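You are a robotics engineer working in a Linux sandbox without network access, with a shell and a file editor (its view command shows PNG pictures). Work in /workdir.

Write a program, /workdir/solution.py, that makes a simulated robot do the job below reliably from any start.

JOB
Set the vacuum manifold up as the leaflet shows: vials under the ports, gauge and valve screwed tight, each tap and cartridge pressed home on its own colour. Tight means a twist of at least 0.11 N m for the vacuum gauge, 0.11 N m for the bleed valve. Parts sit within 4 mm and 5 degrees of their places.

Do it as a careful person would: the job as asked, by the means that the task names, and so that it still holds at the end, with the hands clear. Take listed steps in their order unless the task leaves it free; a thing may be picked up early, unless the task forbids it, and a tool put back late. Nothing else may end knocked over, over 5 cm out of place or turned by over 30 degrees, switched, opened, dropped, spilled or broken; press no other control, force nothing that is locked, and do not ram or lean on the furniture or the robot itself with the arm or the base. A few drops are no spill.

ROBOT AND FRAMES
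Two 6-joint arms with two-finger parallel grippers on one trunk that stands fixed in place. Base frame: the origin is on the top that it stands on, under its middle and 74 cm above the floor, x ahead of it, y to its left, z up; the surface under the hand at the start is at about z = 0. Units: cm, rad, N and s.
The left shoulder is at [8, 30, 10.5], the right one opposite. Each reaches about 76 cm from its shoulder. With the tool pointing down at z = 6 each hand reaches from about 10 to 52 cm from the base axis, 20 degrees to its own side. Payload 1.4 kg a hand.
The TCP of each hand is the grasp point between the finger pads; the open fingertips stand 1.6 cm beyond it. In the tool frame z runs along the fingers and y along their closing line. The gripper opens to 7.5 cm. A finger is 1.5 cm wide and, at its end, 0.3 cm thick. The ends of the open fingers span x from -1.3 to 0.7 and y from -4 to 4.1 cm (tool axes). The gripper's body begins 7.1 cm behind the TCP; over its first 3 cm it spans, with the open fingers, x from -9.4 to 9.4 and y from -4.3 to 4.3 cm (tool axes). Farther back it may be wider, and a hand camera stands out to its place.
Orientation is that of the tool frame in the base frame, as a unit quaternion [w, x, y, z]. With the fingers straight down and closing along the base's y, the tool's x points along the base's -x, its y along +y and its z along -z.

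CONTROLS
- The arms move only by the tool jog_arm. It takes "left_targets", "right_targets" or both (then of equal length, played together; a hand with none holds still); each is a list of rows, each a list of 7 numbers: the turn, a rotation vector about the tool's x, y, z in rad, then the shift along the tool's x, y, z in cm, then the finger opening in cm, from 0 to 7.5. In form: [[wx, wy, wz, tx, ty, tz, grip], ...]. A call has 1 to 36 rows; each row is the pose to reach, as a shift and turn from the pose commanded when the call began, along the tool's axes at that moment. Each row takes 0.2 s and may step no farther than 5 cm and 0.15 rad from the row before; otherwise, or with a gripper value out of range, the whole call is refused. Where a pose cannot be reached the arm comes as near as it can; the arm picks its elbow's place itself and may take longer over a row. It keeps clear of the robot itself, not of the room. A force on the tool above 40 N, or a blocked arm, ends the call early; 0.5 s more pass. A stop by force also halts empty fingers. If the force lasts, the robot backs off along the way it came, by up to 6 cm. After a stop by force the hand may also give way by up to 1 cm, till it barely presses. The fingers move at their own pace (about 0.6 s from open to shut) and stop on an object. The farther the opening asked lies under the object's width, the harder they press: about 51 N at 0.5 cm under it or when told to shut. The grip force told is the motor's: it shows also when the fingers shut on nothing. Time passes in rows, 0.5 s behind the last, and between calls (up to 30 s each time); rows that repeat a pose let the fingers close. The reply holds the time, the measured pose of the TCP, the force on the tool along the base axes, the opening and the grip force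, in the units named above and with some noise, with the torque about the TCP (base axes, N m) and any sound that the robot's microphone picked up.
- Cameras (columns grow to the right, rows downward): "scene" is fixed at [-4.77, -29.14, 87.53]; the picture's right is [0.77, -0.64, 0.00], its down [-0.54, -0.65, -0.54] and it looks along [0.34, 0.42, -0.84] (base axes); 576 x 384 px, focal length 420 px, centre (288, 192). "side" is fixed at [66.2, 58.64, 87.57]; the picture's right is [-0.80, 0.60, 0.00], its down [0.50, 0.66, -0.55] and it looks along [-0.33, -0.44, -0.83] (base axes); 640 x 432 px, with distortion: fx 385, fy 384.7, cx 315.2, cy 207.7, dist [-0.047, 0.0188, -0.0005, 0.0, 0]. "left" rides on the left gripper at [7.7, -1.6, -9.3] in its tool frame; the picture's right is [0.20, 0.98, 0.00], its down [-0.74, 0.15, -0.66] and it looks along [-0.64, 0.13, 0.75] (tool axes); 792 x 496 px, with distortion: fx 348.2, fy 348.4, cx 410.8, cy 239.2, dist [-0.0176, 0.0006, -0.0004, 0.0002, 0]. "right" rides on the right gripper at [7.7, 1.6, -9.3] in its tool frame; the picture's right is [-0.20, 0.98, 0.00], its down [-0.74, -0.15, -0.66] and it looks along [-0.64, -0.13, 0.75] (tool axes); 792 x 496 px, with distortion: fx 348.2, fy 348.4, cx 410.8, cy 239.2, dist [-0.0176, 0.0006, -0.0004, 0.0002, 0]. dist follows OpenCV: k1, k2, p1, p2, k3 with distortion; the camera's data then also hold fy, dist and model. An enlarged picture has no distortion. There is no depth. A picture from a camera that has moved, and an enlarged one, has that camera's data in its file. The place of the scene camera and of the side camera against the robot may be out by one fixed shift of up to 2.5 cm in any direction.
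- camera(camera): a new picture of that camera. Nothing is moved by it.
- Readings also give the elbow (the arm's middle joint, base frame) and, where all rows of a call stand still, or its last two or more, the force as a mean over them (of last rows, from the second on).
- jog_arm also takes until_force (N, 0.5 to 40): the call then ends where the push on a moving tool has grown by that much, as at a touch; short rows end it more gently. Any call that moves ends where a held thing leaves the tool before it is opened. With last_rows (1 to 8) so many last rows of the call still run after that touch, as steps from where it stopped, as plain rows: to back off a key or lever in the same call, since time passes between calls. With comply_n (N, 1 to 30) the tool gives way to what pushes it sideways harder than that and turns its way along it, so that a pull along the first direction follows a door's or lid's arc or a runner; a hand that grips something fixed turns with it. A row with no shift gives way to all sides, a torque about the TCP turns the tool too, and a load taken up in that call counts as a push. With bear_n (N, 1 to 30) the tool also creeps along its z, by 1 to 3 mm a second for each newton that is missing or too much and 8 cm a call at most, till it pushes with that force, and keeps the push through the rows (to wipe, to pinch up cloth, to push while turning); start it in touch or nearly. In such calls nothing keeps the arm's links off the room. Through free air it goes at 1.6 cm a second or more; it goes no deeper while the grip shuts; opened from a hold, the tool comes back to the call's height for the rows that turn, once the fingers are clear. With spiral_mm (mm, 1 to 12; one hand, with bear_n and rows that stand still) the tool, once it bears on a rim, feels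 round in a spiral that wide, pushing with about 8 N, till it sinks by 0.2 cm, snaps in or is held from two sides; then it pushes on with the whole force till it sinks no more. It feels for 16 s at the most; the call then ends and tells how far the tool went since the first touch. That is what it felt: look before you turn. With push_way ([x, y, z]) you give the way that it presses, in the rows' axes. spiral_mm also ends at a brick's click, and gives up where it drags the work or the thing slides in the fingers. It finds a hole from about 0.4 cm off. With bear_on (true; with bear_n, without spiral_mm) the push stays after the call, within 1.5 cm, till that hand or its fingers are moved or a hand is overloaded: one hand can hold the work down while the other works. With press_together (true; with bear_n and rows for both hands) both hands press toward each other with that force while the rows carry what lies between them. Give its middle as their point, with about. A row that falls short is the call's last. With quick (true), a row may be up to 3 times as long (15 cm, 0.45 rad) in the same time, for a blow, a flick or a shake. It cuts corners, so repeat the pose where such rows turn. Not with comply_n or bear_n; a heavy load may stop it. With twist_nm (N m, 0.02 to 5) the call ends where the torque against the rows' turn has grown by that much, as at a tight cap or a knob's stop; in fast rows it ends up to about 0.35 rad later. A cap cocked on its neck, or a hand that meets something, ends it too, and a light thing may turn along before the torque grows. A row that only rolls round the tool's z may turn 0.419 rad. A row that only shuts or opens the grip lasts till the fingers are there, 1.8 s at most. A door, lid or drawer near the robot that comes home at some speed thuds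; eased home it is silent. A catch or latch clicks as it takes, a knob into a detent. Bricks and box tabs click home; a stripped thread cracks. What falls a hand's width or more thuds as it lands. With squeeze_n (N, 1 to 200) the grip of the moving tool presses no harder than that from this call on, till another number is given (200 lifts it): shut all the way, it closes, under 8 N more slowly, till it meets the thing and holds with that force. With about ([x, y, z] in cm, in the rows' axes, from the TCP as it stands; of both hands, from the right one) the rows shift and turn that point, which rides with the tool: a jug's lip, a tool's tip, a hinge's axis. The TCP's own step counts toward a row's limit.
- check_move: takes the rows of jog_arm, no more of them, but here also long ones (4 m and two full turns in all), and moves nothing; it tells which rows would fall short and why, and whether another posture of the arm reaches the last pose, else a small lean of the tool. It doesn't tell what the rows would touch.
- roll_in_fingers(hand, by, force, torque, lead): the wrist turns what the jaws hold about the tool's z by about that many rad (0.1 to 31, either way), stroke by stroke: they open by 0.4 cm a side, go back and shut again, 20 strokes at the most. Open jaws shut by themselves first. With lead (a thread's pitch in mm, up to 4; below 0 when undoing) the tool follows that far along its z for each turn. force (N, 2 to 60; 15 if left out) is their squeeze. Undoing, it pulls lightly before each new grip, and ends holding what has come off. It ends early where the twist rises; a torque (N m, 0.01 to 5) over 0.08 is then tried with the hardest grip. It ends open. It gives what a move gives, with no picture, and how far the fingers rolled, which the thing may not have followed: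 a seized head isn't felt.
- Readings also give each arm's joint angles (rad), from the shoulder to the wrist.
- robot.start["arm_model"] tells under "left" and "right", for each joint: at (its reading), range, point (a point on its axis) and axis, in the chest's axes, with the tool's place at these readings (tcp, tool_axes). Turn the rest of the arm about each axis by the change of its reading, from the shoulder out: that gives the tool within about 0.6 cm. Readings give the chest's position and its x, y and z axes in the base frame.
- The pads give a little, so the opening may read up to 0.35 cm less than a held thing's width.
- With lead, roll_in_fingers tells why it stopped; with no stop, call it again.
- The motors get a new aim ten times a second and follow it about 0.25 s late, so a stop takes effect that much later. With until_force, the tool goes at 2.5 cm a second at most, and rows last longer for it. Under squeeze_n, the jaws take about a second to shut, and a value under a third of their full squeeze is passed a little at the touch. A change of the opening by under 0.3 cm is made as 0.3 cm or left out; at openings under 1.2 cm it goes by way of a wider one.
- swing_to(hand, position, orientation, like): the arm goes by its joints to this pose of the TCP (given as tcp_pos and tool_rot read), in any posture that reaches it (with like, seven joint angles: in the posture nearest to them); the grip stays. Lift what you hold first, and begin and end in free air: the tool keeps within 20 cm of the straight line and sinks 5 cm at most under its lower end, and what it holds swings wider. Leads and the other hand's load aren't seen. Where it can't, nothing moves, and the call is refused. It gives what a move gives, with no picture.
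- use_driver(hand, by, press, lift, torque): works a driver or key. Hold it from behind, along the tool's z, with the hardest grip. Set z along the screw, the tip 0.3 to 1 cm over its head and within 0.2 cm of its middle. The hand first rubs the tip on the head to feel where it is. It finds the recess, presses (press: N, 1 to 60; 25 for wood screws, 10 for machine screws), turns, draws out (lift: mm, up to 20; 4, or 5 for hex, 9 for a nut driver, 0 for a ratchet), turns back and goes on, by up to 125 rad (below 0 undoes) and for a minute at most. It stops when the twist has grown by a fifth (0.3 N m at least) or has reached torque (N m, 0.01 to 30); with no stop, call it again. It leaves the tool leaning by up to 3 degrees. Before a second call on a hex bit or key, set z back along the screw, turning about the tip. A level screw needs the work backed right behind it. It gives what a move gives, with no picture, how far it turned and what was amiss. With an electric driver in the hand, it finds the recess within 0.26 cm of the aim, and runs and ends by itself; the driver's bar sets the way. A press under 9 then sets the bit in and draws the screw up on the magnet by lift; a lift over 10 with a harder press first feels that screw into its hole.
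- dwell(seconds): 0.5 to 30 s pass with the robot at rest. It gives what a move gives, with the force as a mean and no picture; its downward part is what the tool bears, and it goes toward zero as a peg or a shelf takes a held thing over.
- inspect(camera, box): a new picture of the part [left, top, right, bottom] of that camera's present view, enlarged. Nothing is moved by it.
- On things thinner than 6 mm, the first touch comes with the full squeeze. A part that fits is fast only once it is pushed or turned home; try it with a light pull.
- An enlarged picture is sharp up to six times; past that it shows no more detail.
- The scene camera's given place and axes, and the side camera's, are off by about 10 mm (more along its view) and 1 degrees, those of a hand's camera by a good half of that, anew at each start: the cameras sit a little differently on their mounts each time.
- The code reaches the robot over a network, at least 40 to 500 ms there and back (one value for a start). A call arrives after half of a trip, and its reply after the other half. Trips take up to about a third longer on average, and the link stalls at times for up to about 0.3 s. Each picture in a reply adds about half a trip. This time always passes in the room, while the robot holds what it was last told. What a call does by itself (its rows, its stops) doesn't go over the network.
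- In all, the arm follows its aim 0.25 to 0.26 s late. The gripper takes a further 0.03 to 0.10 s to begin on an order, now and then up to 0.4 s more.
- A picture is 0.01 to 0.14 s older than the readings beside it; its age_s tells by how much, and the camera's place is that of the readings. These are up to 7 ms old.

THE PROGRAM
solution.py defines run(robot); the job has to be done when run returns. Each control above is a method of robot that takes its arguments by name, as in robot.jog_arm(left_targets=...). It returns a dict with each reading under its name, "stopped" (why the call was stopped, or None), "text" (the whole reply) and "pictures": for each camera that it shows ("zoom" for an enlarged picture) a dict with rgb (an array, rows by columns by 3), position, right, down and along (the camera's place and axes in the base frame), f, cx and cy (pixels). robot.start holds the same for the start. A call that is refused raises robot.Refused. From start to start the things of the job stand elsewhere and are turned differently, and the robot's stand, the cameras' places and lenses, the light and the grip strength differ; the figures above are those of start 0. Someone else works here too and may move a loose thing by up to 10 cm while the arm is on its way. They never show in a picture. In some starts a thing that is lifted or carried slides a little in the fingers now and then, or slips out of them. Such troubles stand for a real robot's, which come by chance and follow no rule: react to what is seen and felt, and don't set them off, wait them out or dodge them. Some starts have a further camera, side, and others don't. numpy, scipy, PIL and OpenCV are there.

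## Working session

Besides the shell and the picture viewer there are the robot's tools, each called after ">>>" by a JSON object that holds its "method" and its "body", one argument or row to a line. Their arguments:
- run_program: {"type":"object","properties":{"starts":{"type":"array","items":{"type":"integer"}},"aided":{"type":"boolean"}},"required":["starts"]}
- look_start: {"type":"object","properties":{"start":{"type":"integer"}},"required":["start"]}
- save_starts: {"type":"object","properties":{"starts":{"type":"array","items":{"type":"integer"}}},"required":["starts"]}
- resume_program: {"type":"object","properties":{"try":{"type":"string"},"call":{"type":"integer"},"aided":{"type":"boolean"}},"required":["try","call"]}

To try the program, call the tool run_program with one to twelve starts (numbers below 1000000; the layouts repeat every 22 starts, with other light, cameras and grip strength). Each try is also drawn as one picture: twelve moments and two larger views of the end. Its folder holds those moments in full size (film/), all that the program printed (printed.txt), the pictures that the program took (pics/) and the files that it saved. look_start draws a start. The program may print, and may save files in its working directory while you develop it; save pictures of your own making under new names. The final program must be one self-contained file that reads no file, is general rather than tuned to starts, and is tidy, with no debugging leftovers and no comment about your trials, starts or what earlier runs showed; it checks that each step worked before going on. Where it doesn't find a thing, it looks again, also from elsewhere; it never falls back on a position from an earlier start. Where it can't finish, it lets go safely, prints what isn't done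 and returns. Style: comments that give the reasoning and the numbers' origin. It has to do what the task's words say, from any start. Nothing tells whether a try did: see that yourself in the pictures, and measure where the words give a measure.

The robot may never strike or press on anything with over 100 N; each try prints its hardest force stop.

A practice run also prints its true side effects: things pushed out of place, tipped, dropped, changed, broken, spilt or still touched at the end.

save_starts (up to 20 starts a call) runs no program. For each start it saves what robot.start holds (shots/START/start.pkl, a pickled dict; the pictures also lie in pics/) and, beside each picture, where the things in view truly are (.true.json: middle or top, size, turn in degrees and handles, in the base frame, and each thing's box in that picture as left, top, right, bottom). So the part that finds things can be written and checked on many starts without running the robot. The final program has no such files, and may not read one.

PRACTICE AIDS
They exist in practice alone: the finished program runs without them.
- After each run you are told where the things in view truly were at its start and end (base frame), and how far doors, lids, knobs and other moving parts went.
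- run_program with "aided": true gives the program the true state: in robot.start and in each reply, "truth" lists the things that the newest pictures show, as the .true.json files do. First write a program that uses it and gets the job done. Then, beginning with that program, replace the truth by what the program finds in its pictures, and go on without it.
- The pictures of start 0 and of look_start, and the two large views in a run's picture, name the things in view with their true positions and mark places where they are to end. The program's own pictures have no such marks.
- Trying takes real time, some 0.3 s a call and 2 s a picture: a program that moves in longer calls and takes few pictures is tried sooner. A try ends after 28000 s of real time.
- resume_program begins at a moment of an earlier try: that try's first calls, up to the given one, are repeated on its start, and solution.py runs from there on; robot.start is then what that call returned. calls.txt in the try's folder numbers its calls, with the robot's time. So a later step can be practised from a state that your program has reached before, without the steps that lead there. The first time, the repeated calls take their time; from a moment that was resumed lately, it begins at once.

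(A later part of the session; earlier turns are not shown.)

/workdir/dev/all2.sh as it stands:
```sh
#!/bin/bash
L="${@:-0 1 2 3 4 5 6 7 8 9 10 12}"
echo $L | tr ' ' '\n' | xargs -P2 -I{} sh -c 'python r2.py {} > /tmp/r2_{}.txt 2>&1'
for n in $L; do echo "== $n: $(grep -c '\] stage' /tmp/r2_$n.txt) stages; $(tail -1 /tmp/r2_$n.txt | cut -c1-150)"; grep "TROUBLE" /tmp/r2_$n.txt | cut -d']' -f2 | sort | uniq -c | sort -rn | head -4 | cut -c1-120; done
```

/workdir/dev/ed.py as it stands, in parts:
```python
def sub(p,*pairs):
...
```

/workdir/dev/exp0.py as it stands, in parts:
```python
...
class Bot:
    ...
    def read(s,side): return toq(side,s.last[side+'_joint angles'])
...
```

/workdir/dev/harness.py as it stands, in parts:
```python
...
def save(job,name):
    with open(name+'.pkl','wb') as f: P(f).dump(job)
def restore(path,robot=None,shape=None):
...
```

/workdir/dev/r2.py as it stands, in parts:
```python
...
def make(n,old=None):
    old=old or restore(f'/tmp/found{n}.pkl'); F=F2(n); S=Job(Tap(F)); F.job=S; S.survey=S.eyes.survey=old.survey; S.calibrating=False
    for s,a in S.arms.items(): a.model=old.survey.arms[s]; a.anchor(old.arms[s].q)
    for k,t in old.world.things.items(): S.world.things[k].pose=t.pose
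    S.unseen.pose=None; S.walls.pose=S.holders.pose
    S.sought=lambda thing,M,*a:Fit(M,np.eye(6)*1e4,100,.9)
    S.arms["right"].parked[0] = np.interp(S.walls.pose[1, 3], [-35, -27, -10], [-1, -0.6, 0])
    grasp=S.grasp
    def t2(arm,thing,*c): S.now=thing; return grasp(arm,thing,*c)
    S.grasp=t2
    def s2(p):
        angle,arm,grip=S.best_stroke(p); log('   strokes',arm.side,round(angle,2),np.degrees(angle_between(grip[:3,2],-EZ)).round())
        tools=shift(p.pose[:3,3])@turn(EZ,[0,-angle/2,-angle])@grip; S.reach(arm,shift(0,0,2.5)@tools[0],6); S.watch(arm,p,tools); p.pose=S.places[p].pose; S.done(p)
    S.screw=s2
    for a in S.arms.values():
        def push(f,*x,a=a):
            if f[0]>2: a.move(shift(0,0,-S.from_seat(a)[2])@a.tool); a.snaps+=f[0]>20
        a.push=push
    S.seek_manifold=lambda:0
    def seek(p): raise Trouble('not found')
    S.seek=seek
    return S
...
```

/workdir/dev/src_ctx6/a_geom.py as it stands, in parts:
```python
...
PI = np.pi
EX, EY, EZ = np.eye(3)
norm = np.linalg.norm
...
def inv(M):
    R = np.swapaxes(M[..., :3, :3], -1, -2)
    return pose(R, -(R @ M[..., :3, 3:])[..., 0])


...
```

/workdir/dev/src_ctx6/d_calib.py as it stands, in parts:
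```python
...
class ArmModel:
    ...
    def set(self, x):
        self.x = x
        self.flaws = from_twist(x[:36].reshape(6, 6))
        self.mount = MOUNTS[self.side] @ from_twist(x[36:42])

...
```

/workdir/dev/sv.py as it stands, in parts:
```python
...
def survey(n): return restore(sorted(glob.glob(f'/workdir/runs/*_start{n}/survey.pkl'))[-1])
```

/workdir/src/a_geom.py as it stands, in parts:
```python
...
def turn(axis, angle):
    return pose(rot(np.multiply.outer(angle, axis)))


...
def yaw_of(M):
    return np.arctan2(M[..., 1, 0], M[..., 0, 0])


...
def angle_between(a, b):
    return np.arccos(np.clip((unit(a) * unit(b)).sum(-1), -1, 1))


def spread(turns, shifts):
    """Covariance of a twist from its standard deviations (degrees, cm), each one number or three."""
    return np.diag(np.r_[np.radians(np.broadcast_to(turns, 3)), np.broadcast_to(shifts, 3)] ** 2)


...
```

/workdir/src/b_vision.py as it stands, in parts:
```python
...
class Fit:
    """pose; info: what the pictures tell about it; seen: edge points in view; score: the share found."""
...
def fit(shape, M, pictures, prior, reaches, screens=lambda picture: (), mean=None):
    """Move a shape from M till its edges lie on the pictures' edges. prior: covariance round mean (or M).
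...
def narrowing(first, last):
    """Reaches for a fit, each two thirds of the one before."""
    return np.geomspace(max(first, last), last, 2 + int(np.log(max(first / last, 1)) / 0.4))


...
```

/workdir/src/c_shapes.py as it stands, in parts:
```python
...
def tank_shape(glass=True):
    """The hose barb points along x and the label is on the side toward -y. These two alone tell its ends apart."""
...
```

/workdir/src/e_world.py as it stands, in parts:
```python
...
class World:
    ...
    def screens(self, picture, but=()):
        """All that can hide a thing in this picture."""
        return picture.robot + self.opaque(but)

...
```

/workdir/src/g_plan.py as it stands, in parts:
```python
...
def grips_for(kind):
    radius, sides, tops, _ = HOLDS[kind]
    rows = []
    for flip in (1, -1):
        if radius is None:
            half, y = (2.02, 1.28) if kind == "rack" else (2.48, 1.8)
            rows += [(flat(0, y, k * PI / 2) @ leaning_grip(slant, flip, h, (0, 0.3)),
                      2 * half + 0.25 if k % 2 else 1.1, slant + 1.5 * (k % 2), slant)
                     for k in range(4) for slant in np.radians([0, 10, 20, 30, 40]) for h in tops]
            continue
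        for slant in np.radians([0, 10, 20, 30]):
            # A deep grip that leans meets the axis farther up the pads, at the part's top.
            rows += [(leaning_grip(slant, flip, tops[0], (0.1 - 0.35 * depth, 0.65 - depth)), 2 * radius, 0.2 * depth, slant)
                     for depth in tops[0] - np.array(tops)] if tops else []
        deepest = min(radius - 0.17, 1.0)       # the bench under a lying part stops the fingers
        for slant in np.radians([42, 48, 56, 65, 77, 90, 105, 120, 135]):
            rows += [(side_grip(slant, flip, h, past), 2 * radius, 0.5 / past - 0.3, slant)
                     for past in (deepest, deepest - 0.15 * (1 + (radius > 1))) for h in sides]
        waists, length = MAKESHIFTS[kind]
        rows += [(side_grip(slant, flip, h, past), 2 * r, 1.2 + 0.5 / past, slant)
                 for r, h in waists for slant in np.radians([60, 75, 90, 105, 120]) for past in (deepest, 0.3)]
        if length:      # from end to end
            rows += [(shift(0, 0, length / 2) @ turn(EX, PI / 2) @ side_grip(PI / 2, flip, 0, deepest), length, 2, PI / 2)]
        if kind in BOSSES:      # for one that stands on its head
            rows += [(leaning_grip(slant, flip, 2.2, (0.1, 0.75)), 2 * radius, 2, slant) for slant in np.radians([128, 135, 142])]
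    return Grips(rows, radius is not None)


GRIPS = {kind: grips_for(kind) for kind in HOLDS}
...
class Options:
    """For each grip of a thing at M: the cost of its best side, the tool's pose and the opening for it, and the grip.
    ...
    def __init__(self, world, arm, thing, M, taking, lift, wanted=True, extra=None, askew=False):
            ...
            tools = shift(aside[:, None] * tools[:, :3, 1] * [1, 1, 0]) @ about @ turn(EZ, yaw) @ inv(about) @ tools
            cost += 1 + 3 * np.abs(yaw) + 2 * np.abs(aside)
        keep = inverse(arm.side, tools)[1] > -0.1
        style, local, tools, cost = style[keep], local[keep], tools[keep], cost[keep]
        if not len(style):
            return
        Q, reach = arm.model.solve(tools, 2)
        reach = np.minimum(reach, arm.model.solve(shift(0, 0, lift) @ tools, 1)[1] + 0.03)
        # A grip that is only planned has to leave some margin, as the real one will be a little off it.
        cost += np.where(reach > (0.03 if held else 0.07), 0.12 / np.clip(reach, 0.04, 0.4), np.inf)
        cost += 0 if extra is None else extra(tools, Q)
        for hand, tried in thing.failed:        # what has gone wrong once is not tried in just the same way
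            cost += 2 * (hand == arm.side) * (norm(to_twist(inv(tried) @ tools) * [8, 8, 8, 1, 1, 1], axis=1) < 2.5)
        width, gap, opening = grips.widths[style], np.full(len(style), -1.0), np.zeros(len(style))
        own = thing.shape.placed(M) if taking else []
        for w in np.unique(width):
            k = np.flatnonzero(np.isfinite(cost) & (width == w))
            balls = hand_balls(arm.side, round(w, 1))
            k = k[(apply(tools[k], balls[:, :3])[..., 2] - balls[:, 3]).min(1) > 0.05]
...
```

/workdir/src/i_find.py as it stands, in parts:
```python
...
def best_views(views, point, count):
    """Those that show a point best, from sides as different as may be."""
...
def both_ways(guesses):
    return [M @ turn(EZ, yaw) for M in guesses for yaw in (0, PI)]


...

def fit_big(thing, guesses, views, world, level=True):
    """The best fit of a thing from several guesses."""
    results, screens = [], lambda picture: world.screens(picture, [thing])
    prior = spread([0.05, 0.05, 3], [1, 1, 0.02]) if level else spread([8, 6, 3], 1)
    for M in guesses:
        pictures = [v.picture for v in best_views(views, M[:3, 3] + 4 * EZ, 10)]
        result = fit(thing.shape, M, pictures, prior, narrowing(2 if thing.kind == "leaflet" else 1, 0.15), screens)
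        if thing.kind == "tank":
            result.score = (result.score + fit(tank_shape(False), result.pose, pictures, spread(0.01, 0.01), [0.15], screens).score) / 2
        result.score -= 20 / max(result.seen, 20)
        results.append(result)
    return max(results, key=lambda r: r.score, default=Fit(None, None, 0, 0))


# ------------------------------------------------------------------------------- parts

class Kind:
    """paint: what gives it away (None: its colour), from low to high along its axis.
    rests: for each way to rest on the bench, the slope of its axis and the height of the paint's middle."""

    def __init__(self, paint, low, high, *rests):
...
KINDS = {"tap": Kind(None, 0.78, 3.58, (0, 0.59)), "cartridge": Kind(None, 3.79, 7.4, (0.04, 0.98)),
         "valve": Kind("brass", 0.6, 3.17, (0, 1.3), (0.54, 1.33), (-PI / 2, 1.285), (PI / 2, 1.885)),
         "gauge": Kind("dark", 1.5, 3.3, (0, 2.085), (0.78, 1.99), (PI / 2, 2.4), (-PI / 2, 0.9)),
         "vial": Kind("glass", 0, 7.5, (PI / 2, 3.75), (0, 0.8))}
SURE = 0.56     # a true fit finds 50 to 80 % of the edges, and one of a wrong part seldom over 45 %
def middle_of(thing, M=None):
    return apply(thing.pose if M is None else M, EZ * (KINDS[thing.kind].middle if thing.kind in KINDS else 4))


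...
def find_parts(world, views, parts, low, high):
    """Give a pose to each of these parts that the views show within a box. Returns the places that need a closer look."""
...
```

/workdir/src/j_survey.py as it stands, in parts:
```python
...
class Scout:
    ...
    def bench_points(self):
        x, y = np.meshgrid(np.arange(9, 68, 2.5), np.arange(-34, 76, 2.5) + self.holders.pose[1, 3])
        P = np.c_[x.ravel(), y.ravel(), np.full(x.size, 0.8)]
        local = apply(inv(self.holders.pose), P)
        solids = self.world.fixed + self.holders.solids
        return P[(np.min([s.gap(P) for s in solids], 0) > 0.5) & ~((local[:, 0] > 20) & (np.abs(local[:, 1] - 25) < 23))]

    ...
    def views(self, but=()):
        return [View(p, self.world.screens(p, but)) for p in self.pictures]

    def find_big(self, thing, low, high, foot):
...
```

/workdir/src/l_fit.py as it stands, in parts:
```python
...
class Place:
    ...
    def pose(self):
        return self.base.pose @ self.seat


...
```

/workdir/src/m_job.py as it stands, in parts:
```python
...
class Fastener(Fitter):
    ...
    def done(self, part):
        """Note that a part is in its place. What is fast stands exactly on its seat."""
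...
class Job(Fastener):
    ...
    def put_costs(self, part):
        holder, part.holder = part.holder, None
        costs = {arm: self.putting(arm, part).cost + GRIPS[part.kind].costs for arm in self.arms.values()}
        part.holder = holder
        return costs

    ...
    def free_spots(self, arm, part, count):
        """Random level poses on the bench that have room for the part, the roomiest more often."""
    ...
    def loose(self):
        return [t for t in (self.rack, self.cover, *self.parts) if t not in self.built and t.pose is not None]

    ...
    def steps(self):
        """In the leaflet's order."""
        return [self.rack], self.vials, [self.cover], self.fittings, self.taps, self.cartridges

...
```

```bash
cd /workdir/dev; mkdir -p sv; cat > f10.py <<'EOF'
from sv import *
from m_job import *
for n in map(int,sys.argv[1:]):
    S=restore(f'/tmp/found{n}.pkl' if n<11 else f'/workdir/runs/014_start{n+22}/survey.pkl'); old=S; 
    S.parts=[t for t in S.world.things.values() if t.kind in KINDS]
    P=S.bench_points(); low,high=np.r_[P.min(0)[:2]-5,.6],np.r_[P.max(0)[:2]+5,7.1]
    was={t.name:(t.pose,getattr(t,'score',0)) for t in S.world.things.values()}
    for t in S.parts+[S.rack,S.tank]: t.pose=t.last_pose=None
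    import j_survey; j_survey.log=lambda *a:0; t0=time.time(); out=[]
    for t in (S.tank,S.rack,S.cover):
        S.find_big(t,low-8,high+8,0); M=was[t.name][0]
        out.append(f"{t.name} {t.score:.2f} yaw {np.degrees(yaw_of(t.pose)):.0f} d {norm(t.pose[:3,3]-M[:3,3]):.1f} {np.degrees(yaw_of(inv(M)@t.pose)):.0f}" if t.pose is not None else t.name+' NONE')
    find_parts(S.world,S.views(),S.parts,low,high)
    for t in S.parts:
        c=[(norm(middle_of(t)-middle_of(t,was[u.name][0])),was[u.name][1],np.degrees(angle_between(t.pose[:3,2],was[u.name][0][:3,2]))) for u in S.parts if (u.kind,u.colour)==(t.kind,t.colour) and was[u.name][0] is not None and t.pose is not None]
        if t.pose is None: out.append(f'{t.name}: NONE (was {was[t.name][1]:.2f})')
        elif not c: out.append(f'{t.name}: NEW {t.score:.2f}')
        else:
            d,sc,an=min(c)
            if d>.4 or an>15 or t.score<SURE: out.append(f'{t.name}: {t.score:.2f} was {sc:.2f} d {d:.1f} {an:.0f}deg')
    print(n,f'{time.time()-t0:.0f}s',' | '.join(out),flush=True)
    for t in S.parts:
        if t.pose is None and t.kind!='vial' and was[t.name][0] is not None: t.pose=was[t.name][0]
    S.pictures=[]; S.sighted=set(); save(S,f'sv/{n}')
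EOF
(python f10.py 0 2 4 6 8 10 12 14 16 18 20 > /tmp/a.txt 2>&1 & python f10.py 1 3 5 7 9 11 13 15 17 19 21 > /tmp/b.txt 2>&1; wait); sort -n /tmp/a.txt /tmp/b.txt | cut -c1-330
```

```text
0 36s tank 0.39 yaw 102 d 0.1 -1 | rack 0.59 yaw 161 d 0.0 -0 | cover 0.67 yaw -175 d 0.0 0 | gauge: 0.55 was 0.55 d 0.0 0deg | yellow tap: 0.50 was 0.50 d 0.0 0deg
1 30s tank 0.62 yaw -89 d 0.0 -0 | rack 0.58 yaw 103 d 0.0 -0 | cover 0.65 yaw 144 d 0.0 -0 | vial 4: 0.56 was 0.56 d 0.0 0deg | vial 5: 0.48 was 0.49 d 0.0 0deg
2 34s tank 0.43 yaw 179 d 0.0 -0 | rack 0.66 yaw -80 d 0.0 -0 | cover 0.73 yaw 145 d 0.0 -0 | vial 5: 0.53 was 0.52 d 0.0 0deg
3 38s tank 0.48 yaw -13 d 0.0 -0 | rack 0.57 yaw -154 d 0.0 -0 | cover 0.70 yaw -109 d 0.0 -0 | gauge: 0.55 was 0.55 d 0.0 0deg
4 34s tank 0.66 yaw -91 d 0.0 0 | rack 0.46 yaw -87 d 0.0 -0 | cover 0.61 yaw 27 d 0.0 -0 | gauge: 0.52 was 0.52 d 0.0 0deg
5 24s tank 0.63 yaw 34 d 0.0 0 | rack 0.81 yaw 65 d 0.0 -0 | cover 0.80 yaw -14 d 0.0 -0 | vial 5: 0.41 was 0.42 d 0.0 0deg
6 34s tank 0.60 yaw 1 d 0.0 180 | rack 0.65 yaw -167 d 0.0 0 | cover 0.70 yaw 95 d 0.0 0 | vial 5: 0.51 was 0.51 d 0.0 0deg
7 31s tank 0.54 yaw 158 d 0.0 0 | rack 0.49 yaw -161 d 0.0 -0 | cover 0.57 yaw -95 d 0.0 -0 | vial 5: 0.44 was 0.44 d 0.0 0deg
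8 38s tank 0.61 yaw -92 d 0.0 -180 | rack 0.71 yaw 80 d 0.0 -0 | cover 0.72 yaw -56 d 0.0 -0 | vial 5: 0.51 was 0.51 d 0.0 0deg
9 33s tank 0.59 yaw -91 d 0.1 -0 | rack 0.69 yaw -63 d 0.0 0 | cover 0.81 yaw 86 d 0.0 0 | vial 4: 0.56 was 0.57 d 0.0 0deg | vial 5: 0.48 was 0.48 d 0.0 0deg | purple cartridge: 0.56 was 0.54 d 0.1 1deg
10 35s tank 0.46 yaw 4 d 0.0 180 | rack 0.61 yaw -2 d 0.0 -0 | cover 0.69 yaw 145 d 0.0 0
11 31s tank 0.62 yaw 94 d 0.0 -0 | rack 0.68 yaw -89 d 0.0 -0 | cover 0.73 yaw 165 d 0.0 -0 | vial 5: 0.55 was 0.58 d 0.1 0deg
12 36s tank 0.41 yaw 89 d 0.1 -1 | rack 0.57 yaw -108 d 0.0 0 | cover 0.74 yaw -99 d 0.0 0 | vial 5: 0.48 was 0.49 d 0.0 0deg
13 25s tank 0.59 yaw 127 d 0.0 -0 | rack 0.68 yaw 59 d 0.0 -0 | cover 0.71 yaw 178 d 0.0 0
14 38s tank 0.65 yaw -88 d 0.1 -0 | rack 0.55 yaw -82 d 0.0 0 | cover 0.65 yaw 138 d 0.0 0 | red cartridge: NONE (was 0.57)
15 31s tank 0.54 yaw -90 d 0.0 0 | rack 0.61 yaw -59 d 0.0 0 | cover 0.69 yaw -9 d 0.0 -0 | vial 4: 0.55 was 0.54 d 0.0 0deg | vial 5: 0.44 was 0.44 d 0.0 0deg
16 34s tank 0.53 yaw -112 d 0.1 -0 | rack 0.56 yaw 163 d 0.1 -0 | cover 0.70 yaw 151 d 0.0 0 | vial 3: 0.51 was 0.54 d 0.0 0deg | vial 4: 0.48 was 0.57 d 0.1 0deg | vial 5: 0.43 was 0.43 d 0.0 0deg | red cartridge: 0.55 was 0.56 d 0.1 1deg
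17 41s tank 0.46 yaw -89 d 0.2 2 | rack 0.62 yaw -83 d 0.1 0 | cover 0.70 yaw -171 d 0.0 0 | vial 2: 0.55 was 0.61 d 0.2 1deg | vial 3: 0.54 was 0.58 d 0.0 0deg | vial 4: 0.50 was 0.49 d 0.0 0deg | vial 5: 0.44 was 0.45 d 0.0 0deg | purple tap: 0.54 was 0.60 d 0.1 2deg
18 26s tank 0.63 yaw -180 d 0.0 -0 | rack 0.62 yaw -134 d 0.0 0 | cover 0.78 yaw 99 d 0.0 -0
19 31s tank 0.59 yaw -83 d 0.0 -0 | rack 0.37 yaw 133 d 0.0 -0 | cover 0.67 yaw -80 d 0.0 0 | vial 4: 0.56 was 0.57 d 0.0 0deg | vial 5: 0.51 was 0.57 d 0.1 0deg
20 29s tank 0.73 yaw 180 d 0.0 0 | rack 0.64 yaw -81 d 0.3 0 | cover 0.83 yaw 77 d 0.0 -0 | vial 5: 0.49 was 0.61 d 6.0 0deg
21 28s tank 0.53 yaw 21 d 0.0 0 | rack 0.63 yaw -16 d 0.0 0 | cover 0.80 yaw 122 d 0.0 -0 | vial 4: 0.52 was 0.60 d 0.1 0deg | vial 5: 0.40 was 0.38 d 0.1 1deg | red cartridge: 0.56 was 0.58 d 0.1 0deg
```

```bash
cd /workdir/dev; sed -n 146,156p ../src/c_shapes.py; cat > f11.py <<'EOF'
from sv import *
from m_job import *
TR=[-78,-90,179,-14,-90,34,0,157,-90,-90,3,93,89,126,-90,-91,-112,-90,-179,-83,-179,20]
for n in map(int,sys.argv[1:]):
    S=restore(f'/tmp/found{n}.pkl' if n<11 else f'/workdir/runs/014_start{n+22}/survey.pkl')
    M=restore(f'sv/{n}.pkl').tank.pose
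    if np.cos(yaw_of(M)-np.radians(TR[n]))<0: M=M@turn(EZ,PI)
    for t in S.world.things.values():
        if t.kind in KINDS: t.pose=None
    S.tank.pose=None; views=S.views(); pics=[v.picture for v in best_views(views,M[:3,3]+4*EZ,10)]; sc=lambda p:S.world.screens(p,[S.tank]); out=[]
    for G in (M,M@turn(EZ,PI)):
        r=fit(S.tank.shape,G,pics,spread([0.05, 0.05, 3], [1, 1, 0.02]),narrowing(1,.15),sc); e=fit(tank_shape(False),r.pose,pics,spread(.01,.01),[.15],sc)
        out.append(f'{r.score:.2f} ends {e.score:.2f} {e.seen:4d}')
    print(n,out,flush=True)
EOF
(python f11.py 0 2 4 6 8 10 12 14 16 18 20 > /tmp/a.txt 2>&1 & python f11.py 1 3 5 7 9 11 13 15 17 19 21 > /tmp/b.txt 2>&1; wait); sort -n /tmp/a.txt /tmp/b.txt | cut -c1-330
```

```text
        return np.vstack(rows * glass + [moved_edges(to_barb, hose)])

    label = moved_edges(frame(-EY, EX, [0, -b, 1.97]), rectangle(span(5.52), span(0.72), 0, 24, 5, corner=0.1))
    walls = [box(span(TANK_WALL / 2, s * (a - TANK_WALL / 2)), span(b), (0, TANK_TOP)) for s in (-1, 1)]
    walls += [box(span(a), span(TANK_WALL / 2, s * (b - TANK_WALL / 2)), (0, TANK_TOP)) for s in (-1, 1)]
    return Shape(walls + [cone(0, 2.6, 0.78).moved(to_barb)], [label], outline, faint=0.35, clear=True)


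def leaflet_shape():
    """A card of 42 x 30 cm on a stand. It faces along -x and leans back by 30 degrees."""
    card = turn(EY, 0.52) @ frame(-EX, -EY)
0 ['0.68 ends 0.58  384', '0.57 ends 0.26  419']
1 ['0.65 ends 0.62  666', '0.54 ends 0.32  746']
2 ['0.48 ends 0.41  429', '0.37 ends 0.14  571']
3 ['0.51 ends 0.47  617', '0.40 ends 0.15  530']
4 ['0.71 ends 0.64  366', '0.58 ends 0.30  486']
5 ['0.67 ends 0.62  514', '0.51 ends 0.25  509']
6 ['0.63 ends 0.58  575', '0.53 ends 0.22  444']
7 ['0.61 ends 0.53  434', '0.50 ends 0.23  535']
8 ['0.63 ends 0.59  553', '0.52 ends 0.31  644']
9 ['0.61 ends 0.55  430', '0.50 ends 0.35  856']
10 ['0.55 ends 0.42  316', '0.44 ends 0.17  254']
11 ['0.64 ends 0.55  376', '0.54 ends 0.33  370']
12 ['0.70 ends 0.57  498', '0.55 ends 0.23  586']
13 ['0.64 ends 0.58  467', '0.51 ends 0.28  687']
14 ['0.68 ends 0.63  512', '0.51 ends 0.23  724']
15 ['0.58 ends 0.56  445', '0.47 ends 0.25  460']
16 ['0.55 ends 0.54  345', '0.40 ends 0.24  498']
17 ['0.70 ends 0.66  518', '0.62 ends 0.43  452']
18 ['0.63 ends 0.65  647', '0.48 ends 0.27  800']
19 ['0.63 ends 0.54  691', '0.51 ends 0.21  652']
20 ['0.75 ends 0.78  457', '0.58 ends 0.36  485']
21 ['0.57 ends 0.53  410', '0.48 ends 0.27  446']
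```

```bash
cd /workdir/dev; cat > /tmp/e1.py <<'EOF'
import sys; sys.path.insert(0,'/workdir/dev')
from ed import sub
sub('i_find.py',
(('''def fit_big(thing, guesses, views, world, level=True):''','''# ------------------------------------------------------------------------------- parts'''),
'''def fit_big(thing, guesses, views, world, level=True):
    """The best fit of a thing from several guesses. Which way round it stands shows only once the fit is close."""
    def screens(picture):
        return world.screens(picture, [thing])

    def fitted(M):
        pictures = [v.picture for v in best_views(views, M[:3, 3] + 4 * EZ, 10)]
        prior = spread([0.05, 0.05, 3], [1, 1, 0.02]) if level else spread([8, 6, 3], 1)
        result = fit(thing.shape, M, pictures, prior, narrowing(2 if thing.kind == "leaflet" else 1, 0.15), screens)
        if thing.kind == "tank":
            result.score = (result.score + fit(tank_shape(False), result.pose, pictures, spread(0.01, 0.01), [0.15], screens).score) / 2
        result.score -= 20 / max(result.seen, 20)
        return result

    best = max(map(fitted, guesses), key=lambda r: r.score, default=Fit(None, None, 0, 0))
    again = both_ways([best.pose]) if best.pose is not None and thing.kind != "leaflet" else []
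    return max([best, *map(fitted, again)], key=lambda r: r.score)


'''))
EOF
cat ed.py; python /tmp/e1.py; grep -n -A3 "return max(\[best" ../src/i_find.py; grep -n "\-- parts" ../src/i_find.py
```

```text
def sub(p,*pairs):
    p='/workdir/src/'+p; s=open(p).read()
    for a,b in pairs:
        if isinstance(a,tuple):
            i=s.index(a[0]); j=s.index(a[1],i) if a[1] else len(s); s=s[:i]+b+s[j:]
        else:
            assert s.count(a)==1,(p,a,s.count(a)); s=s.replace(a,b)
    open(p,'w').write(s)
163:    return max([best, *map(fitted, again)], key=lambda r: r.score)
164-
165-
166-# ------------------------------------------------------------------------------- parts
166:# ------------------------------------------------------------------------------- parts
```

```bash
cd /workdir/dev; (python f10.py 0 2 4 6 8 10 12 14 16 18 20 > /tmp/a.txt 2>&1 & python f10.py 1 3 5 7 9 11 13 15 17 19 21 > /tmp/b.txt 2>&1; wait); sort -n /tmp/a.txt /tmp/b.txt | cut -d'|' -f1-3
```

```text
0 34s tank 0.61 yaw -79 d 0.2 179 | rack 0.59 yaw 161 d 0.0 -0 | cover 0.67 yaw -175 d 0.0 0 
1 29s tank 0.63 yaw -89 d 0.0 -0 | rack 0.58 yaw 103 d 0.0 0 | cover 0.65 yaw 144 d 0.0 -0 
2 31s tank 0.43 yaw 179 d 0.0 -0 | rack 0.66 yaw -80 d 0.0 -0 | cover 0.73 yaw 145 d 0.0 -0 
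3 36s tank 0.48 yaw -13 d 0.0 -0 | rack 0.58 yaw -154 d 0.0 -0 | cover 0.70 yaw -109 d 0.0 -0 
4 31s tank 0.66 yaw -91 d 0.0 0 | rack 0.47 yaw -87 d 0.0 -0 | cover 0.61 yaw 27 d 0.0 -0 
5 23s tank 0.63 yaw 34 d 0.0 0 | rack 0.81 yaw 65 d 0.0 -0 | cover 0.81 yaw -14 d 0.0 -0 
6 31s tank 0.60 yaw 1 d 0.0 180 | rack 0.65 yaw -167 d 0.0 0 | cover 0.71 yaw 95 d 0.0 0 
7 30s tank 0.55 yaw 158 d 0.0 0 | rack 0.49 yaw -161 d 0.0 -0 | cover 0.58 yaw -95 d 0.0 -0 
8 34s tank 0.61 yaw -92 d 0.0 -180 | rack 0.71 yaw 80 d 0.0 -0 | cover 0.72 yaw -56 d 0.0 -0 
9 29s tank 0.59 yaw -91 d 0.1 -0 | rack 0.69 yaw -63 d 0.0 0 | cover 0.81 yaw 86 d 0.0 0 
10 34s tank 0.46 yaw 4 d 0.0 180 | rack 0.61 yaw -2 d 0.0 -0 | cover 0.69 yaw 145 d 0.0 0
11 31s tank 0.62 yaw 94 d 0.0 -0 | rack 0.68 yaw -89 d 0.0 -0 | cover 0.73 yaw 165 d 0.0 -0 
12 32s tank 0.62 yaw 90 d 0.0 0 | rack 0.57 yaw -108 d 0.0 0 | cover 0.74 yaw -99 d 0.0 0 
13 27s tank 0.59 yaw 127 d 0.0 0 | rack 0.68 yaw 59 d 0.0 -0 | cover 0.71 yaw 178 d 0.0 0
14 33s tank 0.65 yaw -88 d 0.1 -0 | rack 0.55 yaw -82 d 0.0 0 | cover 0.65 yaw 138 d 0.0 0 
15 28s tank 0.55 yaw -90 d 0.1 -0 | rack 0.61 yaw -59 d 0.0 0 | cover 0.69 yaw -9 d 0.0 -0 
16 32s tank 0.53 yaw -112 d 0.1 -0 | rack 0.56 yaw 163 d 0.1 -0 | cover 0.71 yaw 151 d 0.0 0 
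17 39s tank 0.66 yaw -91 d 0.1 -0 | rack 0.63 yaw -83 d 0.1 0 | cover 0.70 yaw -171 d 0.0 0 
18 25s tank 0.63 yaw -180 d 0.0 -0 | rack 0.63 yaw -134 d 0.0 0 | cover 0.78 yaw 99 d 0.0 -0
19 28s tank 0.59 yaw -83 d 0.0 -0 | rack 0.38 yaw 133 d 0.0 -0 | cover 0.68 yaw -80 d 0.0 0 
20 26s tank 0.75 yaw 180 d 0.0 0 | rack 0.64 yaw -81 d 0.3 0 | cover 0.84 yaw 77 d 0.0 -0 
21 26s tank 0.53 yaw 21 d 0.0 0 | rack 0.63 yaw -16 d 0.0 0 | cover 0.80 yaw 122 d 0.0 -0 
```

```bash
cd /workdir/dev; sed -i "s#restore(f'/tmp/found{n}.pkl'); F=F2#restore(f'/workdir/dev/sv/{n}.pkl'); F=F2#" r2.py; sed -i 's/0 1 2 3 4 5 6 7 8 9 10 12}/$(seq 0 21)}/' all2.sh; cat > /tmp/e1.py <<'EOF'
import sys; sys.path.insert(0,'/workdir/dev')
from ed import sub
sub('g_plan.py',
('[42, 48, 56, 65, 77, 90, 105, 120, 135]','[42, 48, 55, 61, 68, 78, 90, 105, 120, 135]'),
('''        # A grip that is only planned has to leave some margin, as the real one will be a little off it.
        cost += np.where(reach > (0.03 if held else 0.07), 0.12 / np.clip(reach, 0.04, 0.4), np.inf)
''','''        # A grip that is only planned had better leave some margin, as the real one will be a little off it.
        cost += np.where(reach > 0.03, 0.12 / np.clip(reach, 0.04, 0.4) + 5 * (reach < 0.07 and not held), np.inf)
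'''.replace('5 * (reach < 0.07 and not held)','5 * (reach < 0.07) * (not held)')))
EOF
python /tmp/e1.py; time ./all2.sh
```

```text
== 0: 35 stages; [838 t1371 c45 p230] END ['red tap', 'red cartridge', 'yellow cartridge']
== 1: 6 stages; [535 t920 c24 p161] END []
== 2: 4 stages; [499 t866 c21 p155] END []
== 3: 6 stages; [534 t906 c35 p165] END []
== 4: 5 stages; [521 t902 c24 p158] END []
== 5: 3 stages; [473 t769 c16 p152] END []
== 6: 8 stages; [568 t1001 c34 p175] END []
== 7: 6 stages; [554 t952 c26 p169] END []
== 8: 6 stages; [535 t938 c30 p161] END []
== 9: 3 stages; [480 t827 c23 p154] END []
== 10: 5 stages; [514 t828 c23 p164] END []
== 11: 29 stages; [785 t1252 c42 p218] END ['valve', 'purple cartridge']
== 12: 5 stages; [537 t935 c25 p162] END []
== 13: 7 stages; [542 t942 c24 p164] END []
== 14: 6 stages; [537 t909 c30 p163] END []
== 15: 1 stages; [438 t734 c30 p142] END ['valve']
     18  TROUBLE not found
      1  TROUBLE no grip on the valve
== 16: 7 stages; [550 t952 c32 p166] END []
== 17: 8 stages; [558 t961 c28 p171] END []
== 18: 4 stages; [504 t909 c23 p155] END []
== 19: 7 stages; [553 t1000 c28 p164] END []
== 20: 4 stages; [515 t911 c25 p159] END []
== 21: 2 stages; [473 t787 c30 p151] END []
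real	5m28.227s
user	9m54.936s
sys	0m26.812s
```

```bash
cd /workdir/dev; cat > f9.py <<'EOF'
from r2 import *
import collections,m_job
m_job.log=lambda *a:0
def desc(g,k):
    M=g.poses[k]; return f"{int(round(np.degrees(g.slants[k])))}{'+' if M[1,1]>0 else '-'}"+('m' if g.costs[k]>1.15 and g.widths[k]!=g.widths[0] else '')
TAKES={}
for n in map(int,sys.argv[1:]):
    S=make(n)
    for st in S.steps()[:3]:
        for p in st: p.pose=S.places[p].pose; S.done(p)
    for t in S.loose(): t.pose=None
    for st in S.steps()[3:]:
        g=GRIPS[st[0].kind]
        for p in st: p.pose=S.places[p].pose
        for p in st:
            g=GRIPS[p.kind]
            if p.kind not in TAKES:
                TAKES[p.kind]=np.min([Options(S.world,a,p,M,True,4).cost for a in S.arms.values() for R in KINDS[p.kind].poses[:2] for M in S.free_spots(a,p,25)@R],0)
            p.pose=None; c=S.put_costs(p); p.pose=S.places[p].pose
            best={a.side:(v+TAKES[p.kind]).min() for a,v in c.items()}
            if min(best.values())>6:
                print(n,p.name,S.places[p].pose[:3,3],{s:round(float(b),1) for s,b in best.items()})
                for a,v in c.items():
                    d={}
                    for k in np.flatnonzero(np.isfinite(v)): d[desc(g,k)]=round(min(d.get(desc(g,k),99),float(v[k])),1)
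                    print('     ',a.side,d)
for kind,v in TAKES.items(): print(kind,sorted({desc(GRIPS[kind],k) for k in np.flatnonzero(np.isfinite(v))}))
EOF
python f9.py $(seq 0 21) | cut -c1-260
```

```text
0 red tap [19.16 26.35 11.39] {'left': inf, 'right': 8.5}
      left {'10-': 2.0, '20-': 1.3, '30-': 1.6, '42-': 13.9}
      right {'48-': 8.3, '55-': 7.7, '61-': 7.7}
0 yellow tap [19.88 22.62 11.39] {'left': inf, 'right': 8.1}
      left {'0+': 8.7, '20+': 13.2, '30+': 8.7, '0-': 8.7, '10-': 1.6, '20-': 1.1, '30-': 1.0, '42-': 2.9, '48-': 4.0}
      right {'42-': 3.8, '48-': 4.5, '55-': 5.3, '61-': 7.3, '68-': 9.5}
0 red cartridge [19.15 26.35 14.22] {'left': inf, 'right': inf}
      left {}
      right {}
0 yellow cartridge [19.88 22.62 14.22] {'left': inf, 'right': inf}
      left {'42-': 6.5, '48-': 15.2}
      right {'48-': 5.1}
6 red tap [ 15.94 -20.99  11.44] {'left': 6.1, 'right': inf}
      left {'42-': 4.8, '48-': 4.1, '55-': 5.0, '61-': 5.3, '68-': 6.4}
      right {'10-': 2.0, '20-': 1.3, '30-': 1.9}
6 red cartridge [ 15.94 -20.99  14.27] {'left': 6.3, 'right': inf}
      left {'42-': 3.6, '48-': 2.4, '55-': 3.3, '61-': 4.4, '68-': 5.9, '78-': 6.3, '90-': 6.6, '60-m': 9.9, '60-': 5.2, '75-': 7.7}
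      right {}
6 yellow cartridge [ 19.74 -20.89  14.27] {'left': 6.1, 'right': inf}
      left {'42-': 2.8, '48-': 2.5, '55-': 3.5, '61-': 4.2, '68-': 5.4, '78-': 6.0, '90-': 6.2, '60-m': 9.7, '60-': 5.1, '75-': 7.3}
      right {'42-': 6.1, '48-': 12.6}
6 green cartridge [ 23.54 -20.79  14.27] {'left': 6.2, 'right': 6.3}
      left {'42-': 3.8, '48-': 2.7, '55-': 3.4, '61-': 4.3, '68-': 5.1, '78-': 5.5, '90-': 5.8, '60-m': 9.9, '60-': 5.2, '75-': 6.8}
      right {'42+': 9.9, '68+': 6.3, '78+': 5.7, '60+': 8.8, '42-': 2.9, '48-': 3.5, '55-': 4.0, '61-': 5.0, '68-': 7.4, '60-m': 8.9, '60-': 6.4}
11 valve [15.58 28.35 11.66] {'left': inf, 'right': inf}
      left {'0+': 8.7, '0-': 8.7, '10-': 1.9, '20-': 1.8, '30-': 9.1}
      right {}
11 blue tap [21.39 25.31 11.42] {'left': inf, 'right': 7.4}
      left {'0+': 1.8, '10+': 4.1, '20+': 2.0, '30+': 4.0, '0-': 1.8, '10-': 1.1, '20-': 0.9, '30-': 0.9, '42-': 2.7, '48-': 3.7, '55-': 4.9}
      right {'42-': 4.4, '48-': 4.6, '55-': 5.4, '61-': 6.6, '90-': 18.0}
11 purple tap [21.15 29.1  11.42] {'left': inf, 'right': 8.6}
      left {'0+': 1.9, '10+': 8.2, '20+': 6.3, '30+': 2.6, '0-': 1.9, '10-': 1.2, '20-': 0.9, '30-': 0.9, '42-': 3.6, '48-': 5.5}
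      right {'90-': 7.8}
11 blue cartridge [21.39 25.31 14.25] {'left': inf, 'right': inf}
      left {'42-': 4.7, '48-': 8.6, '55-': 17.8}
      right {'48-': 12.3, '60-': 8.5}
11 purple cartridge [21.15 29.1  14.25] {'left': inf, 'right': inf}
      left {'42-': 5.7, '48-': 7.6}
      right {'60-': 8.6}
gauge ['0+', '0-', '10+', '10-', '105+', '105+m', '105-', '120+', '120-', '128+', '128-', '135-', '142-', '20+', '20-', '30+', '30-', '42+', '42-', '48+', '48-', '55+', '55-', '61+', '61-', '68+', '68-', '78+', '78-', '90+', '90+m', '90-', '90-m']
valve ['10+', '105+', '105+m', '105-', '120+', '120+m', '120-', '120-m', '128-', '135-', '20+', '30+', '30-', '42+', '42-', '48+', '48-', '55+', '55-', '61+', '61-', '68+', '68-', '75+m', '78+', '78-', '90+', '90+m', '90-', '90-m']
tap ['105+', '105+m', '105-', '120+', '120+m', '120-', '120-m', '135-', '42+', '48+', '55+', '61+', '61-', '68+', '68-', '75+m', '78+', '78-', '90+', '90+m', '90-', '90-m']
cartridge ['105+', '105+m', '105-', '120+', '120+m', '120-', '120-m', '135-', '42+', '48+', '55+', '55-', '60+', '60-', '61+', '61-', '68+', '68-', '75+', '75+m', '75-', '78+', '78-', '90+', '90+m', '90-']
```

```bash
cd /workdir/dev; sed 's/        for p in st: p.pose=S.places\[p\].pose/        pass/; s/p.pose=None; c=S.put_costs(p); p.pose=S.places\[p\].pose/c=S.put_costs(p)/' f9.py | python -c "
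import sys
s=sys.stdin.read().replace('for kind,v in TAKES','        for p in st: p.pose=S.places[p].pose\nfor kind,v in [] and TAKES')
open('f9b.py','w').write(s)"; python f9b.py 0 6 11 | cut -c1-260
```

```text
Traceback (most recent call last):
  File "/workdir/dev/f9b.py", line 10, in <module>
    pass; S.done(p)
                 ^
NameError: name 'p' is not defined. Did you mean: 'P'?
```

View /workdir/start0/pics/000_side.png

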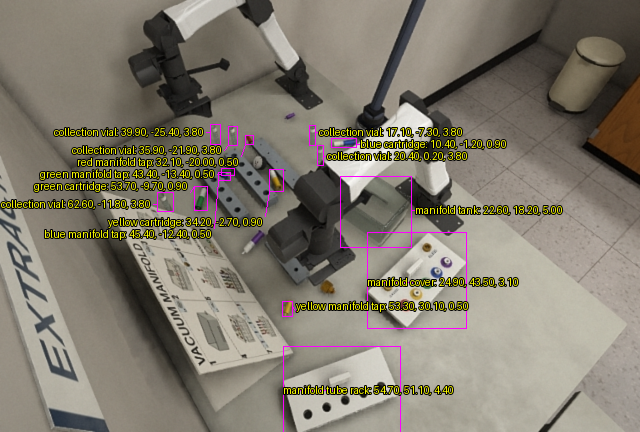

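```bash
cd /workdir/dev; python - <<'EOF'
s=open('f9.py').read()
s=s.replace("        for p in st: p.pose=S.places[p].pose\n        for p in st:\n","        for p in st:\n").replace('p.pose=None; c=S.put_costs(p); p.pose=S.places[p].pose','c=S.put_costs(p)').replace('for kind,v in TAKES.items()','        for p in st: p.pose=S.places[p].pose\nfor kind,v in []')
open('f9b.py','w').write(s)
EOF
python f9b.py 0 6 11 | cut -c1-260
```

```text
0 red tap [19.16 26.35 11.39] {'left': inf, 'right': 8.5}
      left {'10-': 2.0, '20-': 1.3, '30-': 1.6, '42-': 13.9}
      right {'48-': 5.2, '55-': 7.7, '61-': 7.7}
0 yellow tap [19.88 22.62 11.39] {'left': inf, 'right': 7.6}
      left {'0+': 8.7, '20+': 13.2, '30+': 8.7, '0-': 8.7, '10-': 1.6, '20-': 1.1, '30-': 1.0, '42-': 2.9, '48-': 4.0}
      right {'42-': 3.8, '48-': 4.5, '55-': 5.3, '61-': 6.8, '68-': 7.4, '78-': 7.9, '90-': 8.2}
0 red cartridge [19.15 26.35 14.22] {'left': inf, 'right': 7.3}
      left {}
      right {'48-': 5.6, '55-': 4.3, '61-': 4.9, '68-': 6.9, '78-': 7.5, '60-': 5.9, '75-': 8.7}
6 red tap [ 15.94 -20.99  11.44] {'left': 6.1, 'right': inf}
      left {'42-': 4.8, '48-': 4.1, '55-': 5.0, '61-': 5.3, '68-': 6.4}
      right {'10-': 2.0, '20-': 1.3, '30-': 1.9}
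11 valve [15.58 28.35 11.66] {'left': inf, 'right': inf}
      left {'0+': 8.7, '0-': 8.7, '10-': 1.9, '20-': 1.8, '30-': 9.1}
      right {}
11 blue tap [21.39 25.31 11.42] {'left': inf, 'right': 7.2}
      left {'0+': 1.8, '10+': 4.1, '20+': 2.0, '30+': 2.7, '0-': 1.8, '10-': 1.1, '20-': 0.9, '30-': 0.9, '42-': 2.7, '48-': 3.7, '55-': 4.9}
      right {'42-': 4.4, '48-': 4.5, '55-': 5.4, '61-': 6.4, '90-': 17.5}
11 purple tap [21.15 29.1  11.42] {'left': inf, 'right': 8.1}
      left {'0+': 1.9, '10+': 8.2, '20+': 6.3, '30+': 2.6, '0-': 1.9, '10-': 1.2, '20-': 0.9, '30-': 0.9, '42-': 3.6, '48-': 5.5}
      right {'55-': 8.7, '90-': 7.3}
11 purple cartridge [21.15 29.1  14.25] {'left': inf, 'right': 6.9}
      left {'42-': 5.7, '48-': 7.6}
      right {'55-': 4.8, '61-': 4.5, '78-': 5.9, '90-': 6.7, '60-': 5.8, '75-': 8.0}
```

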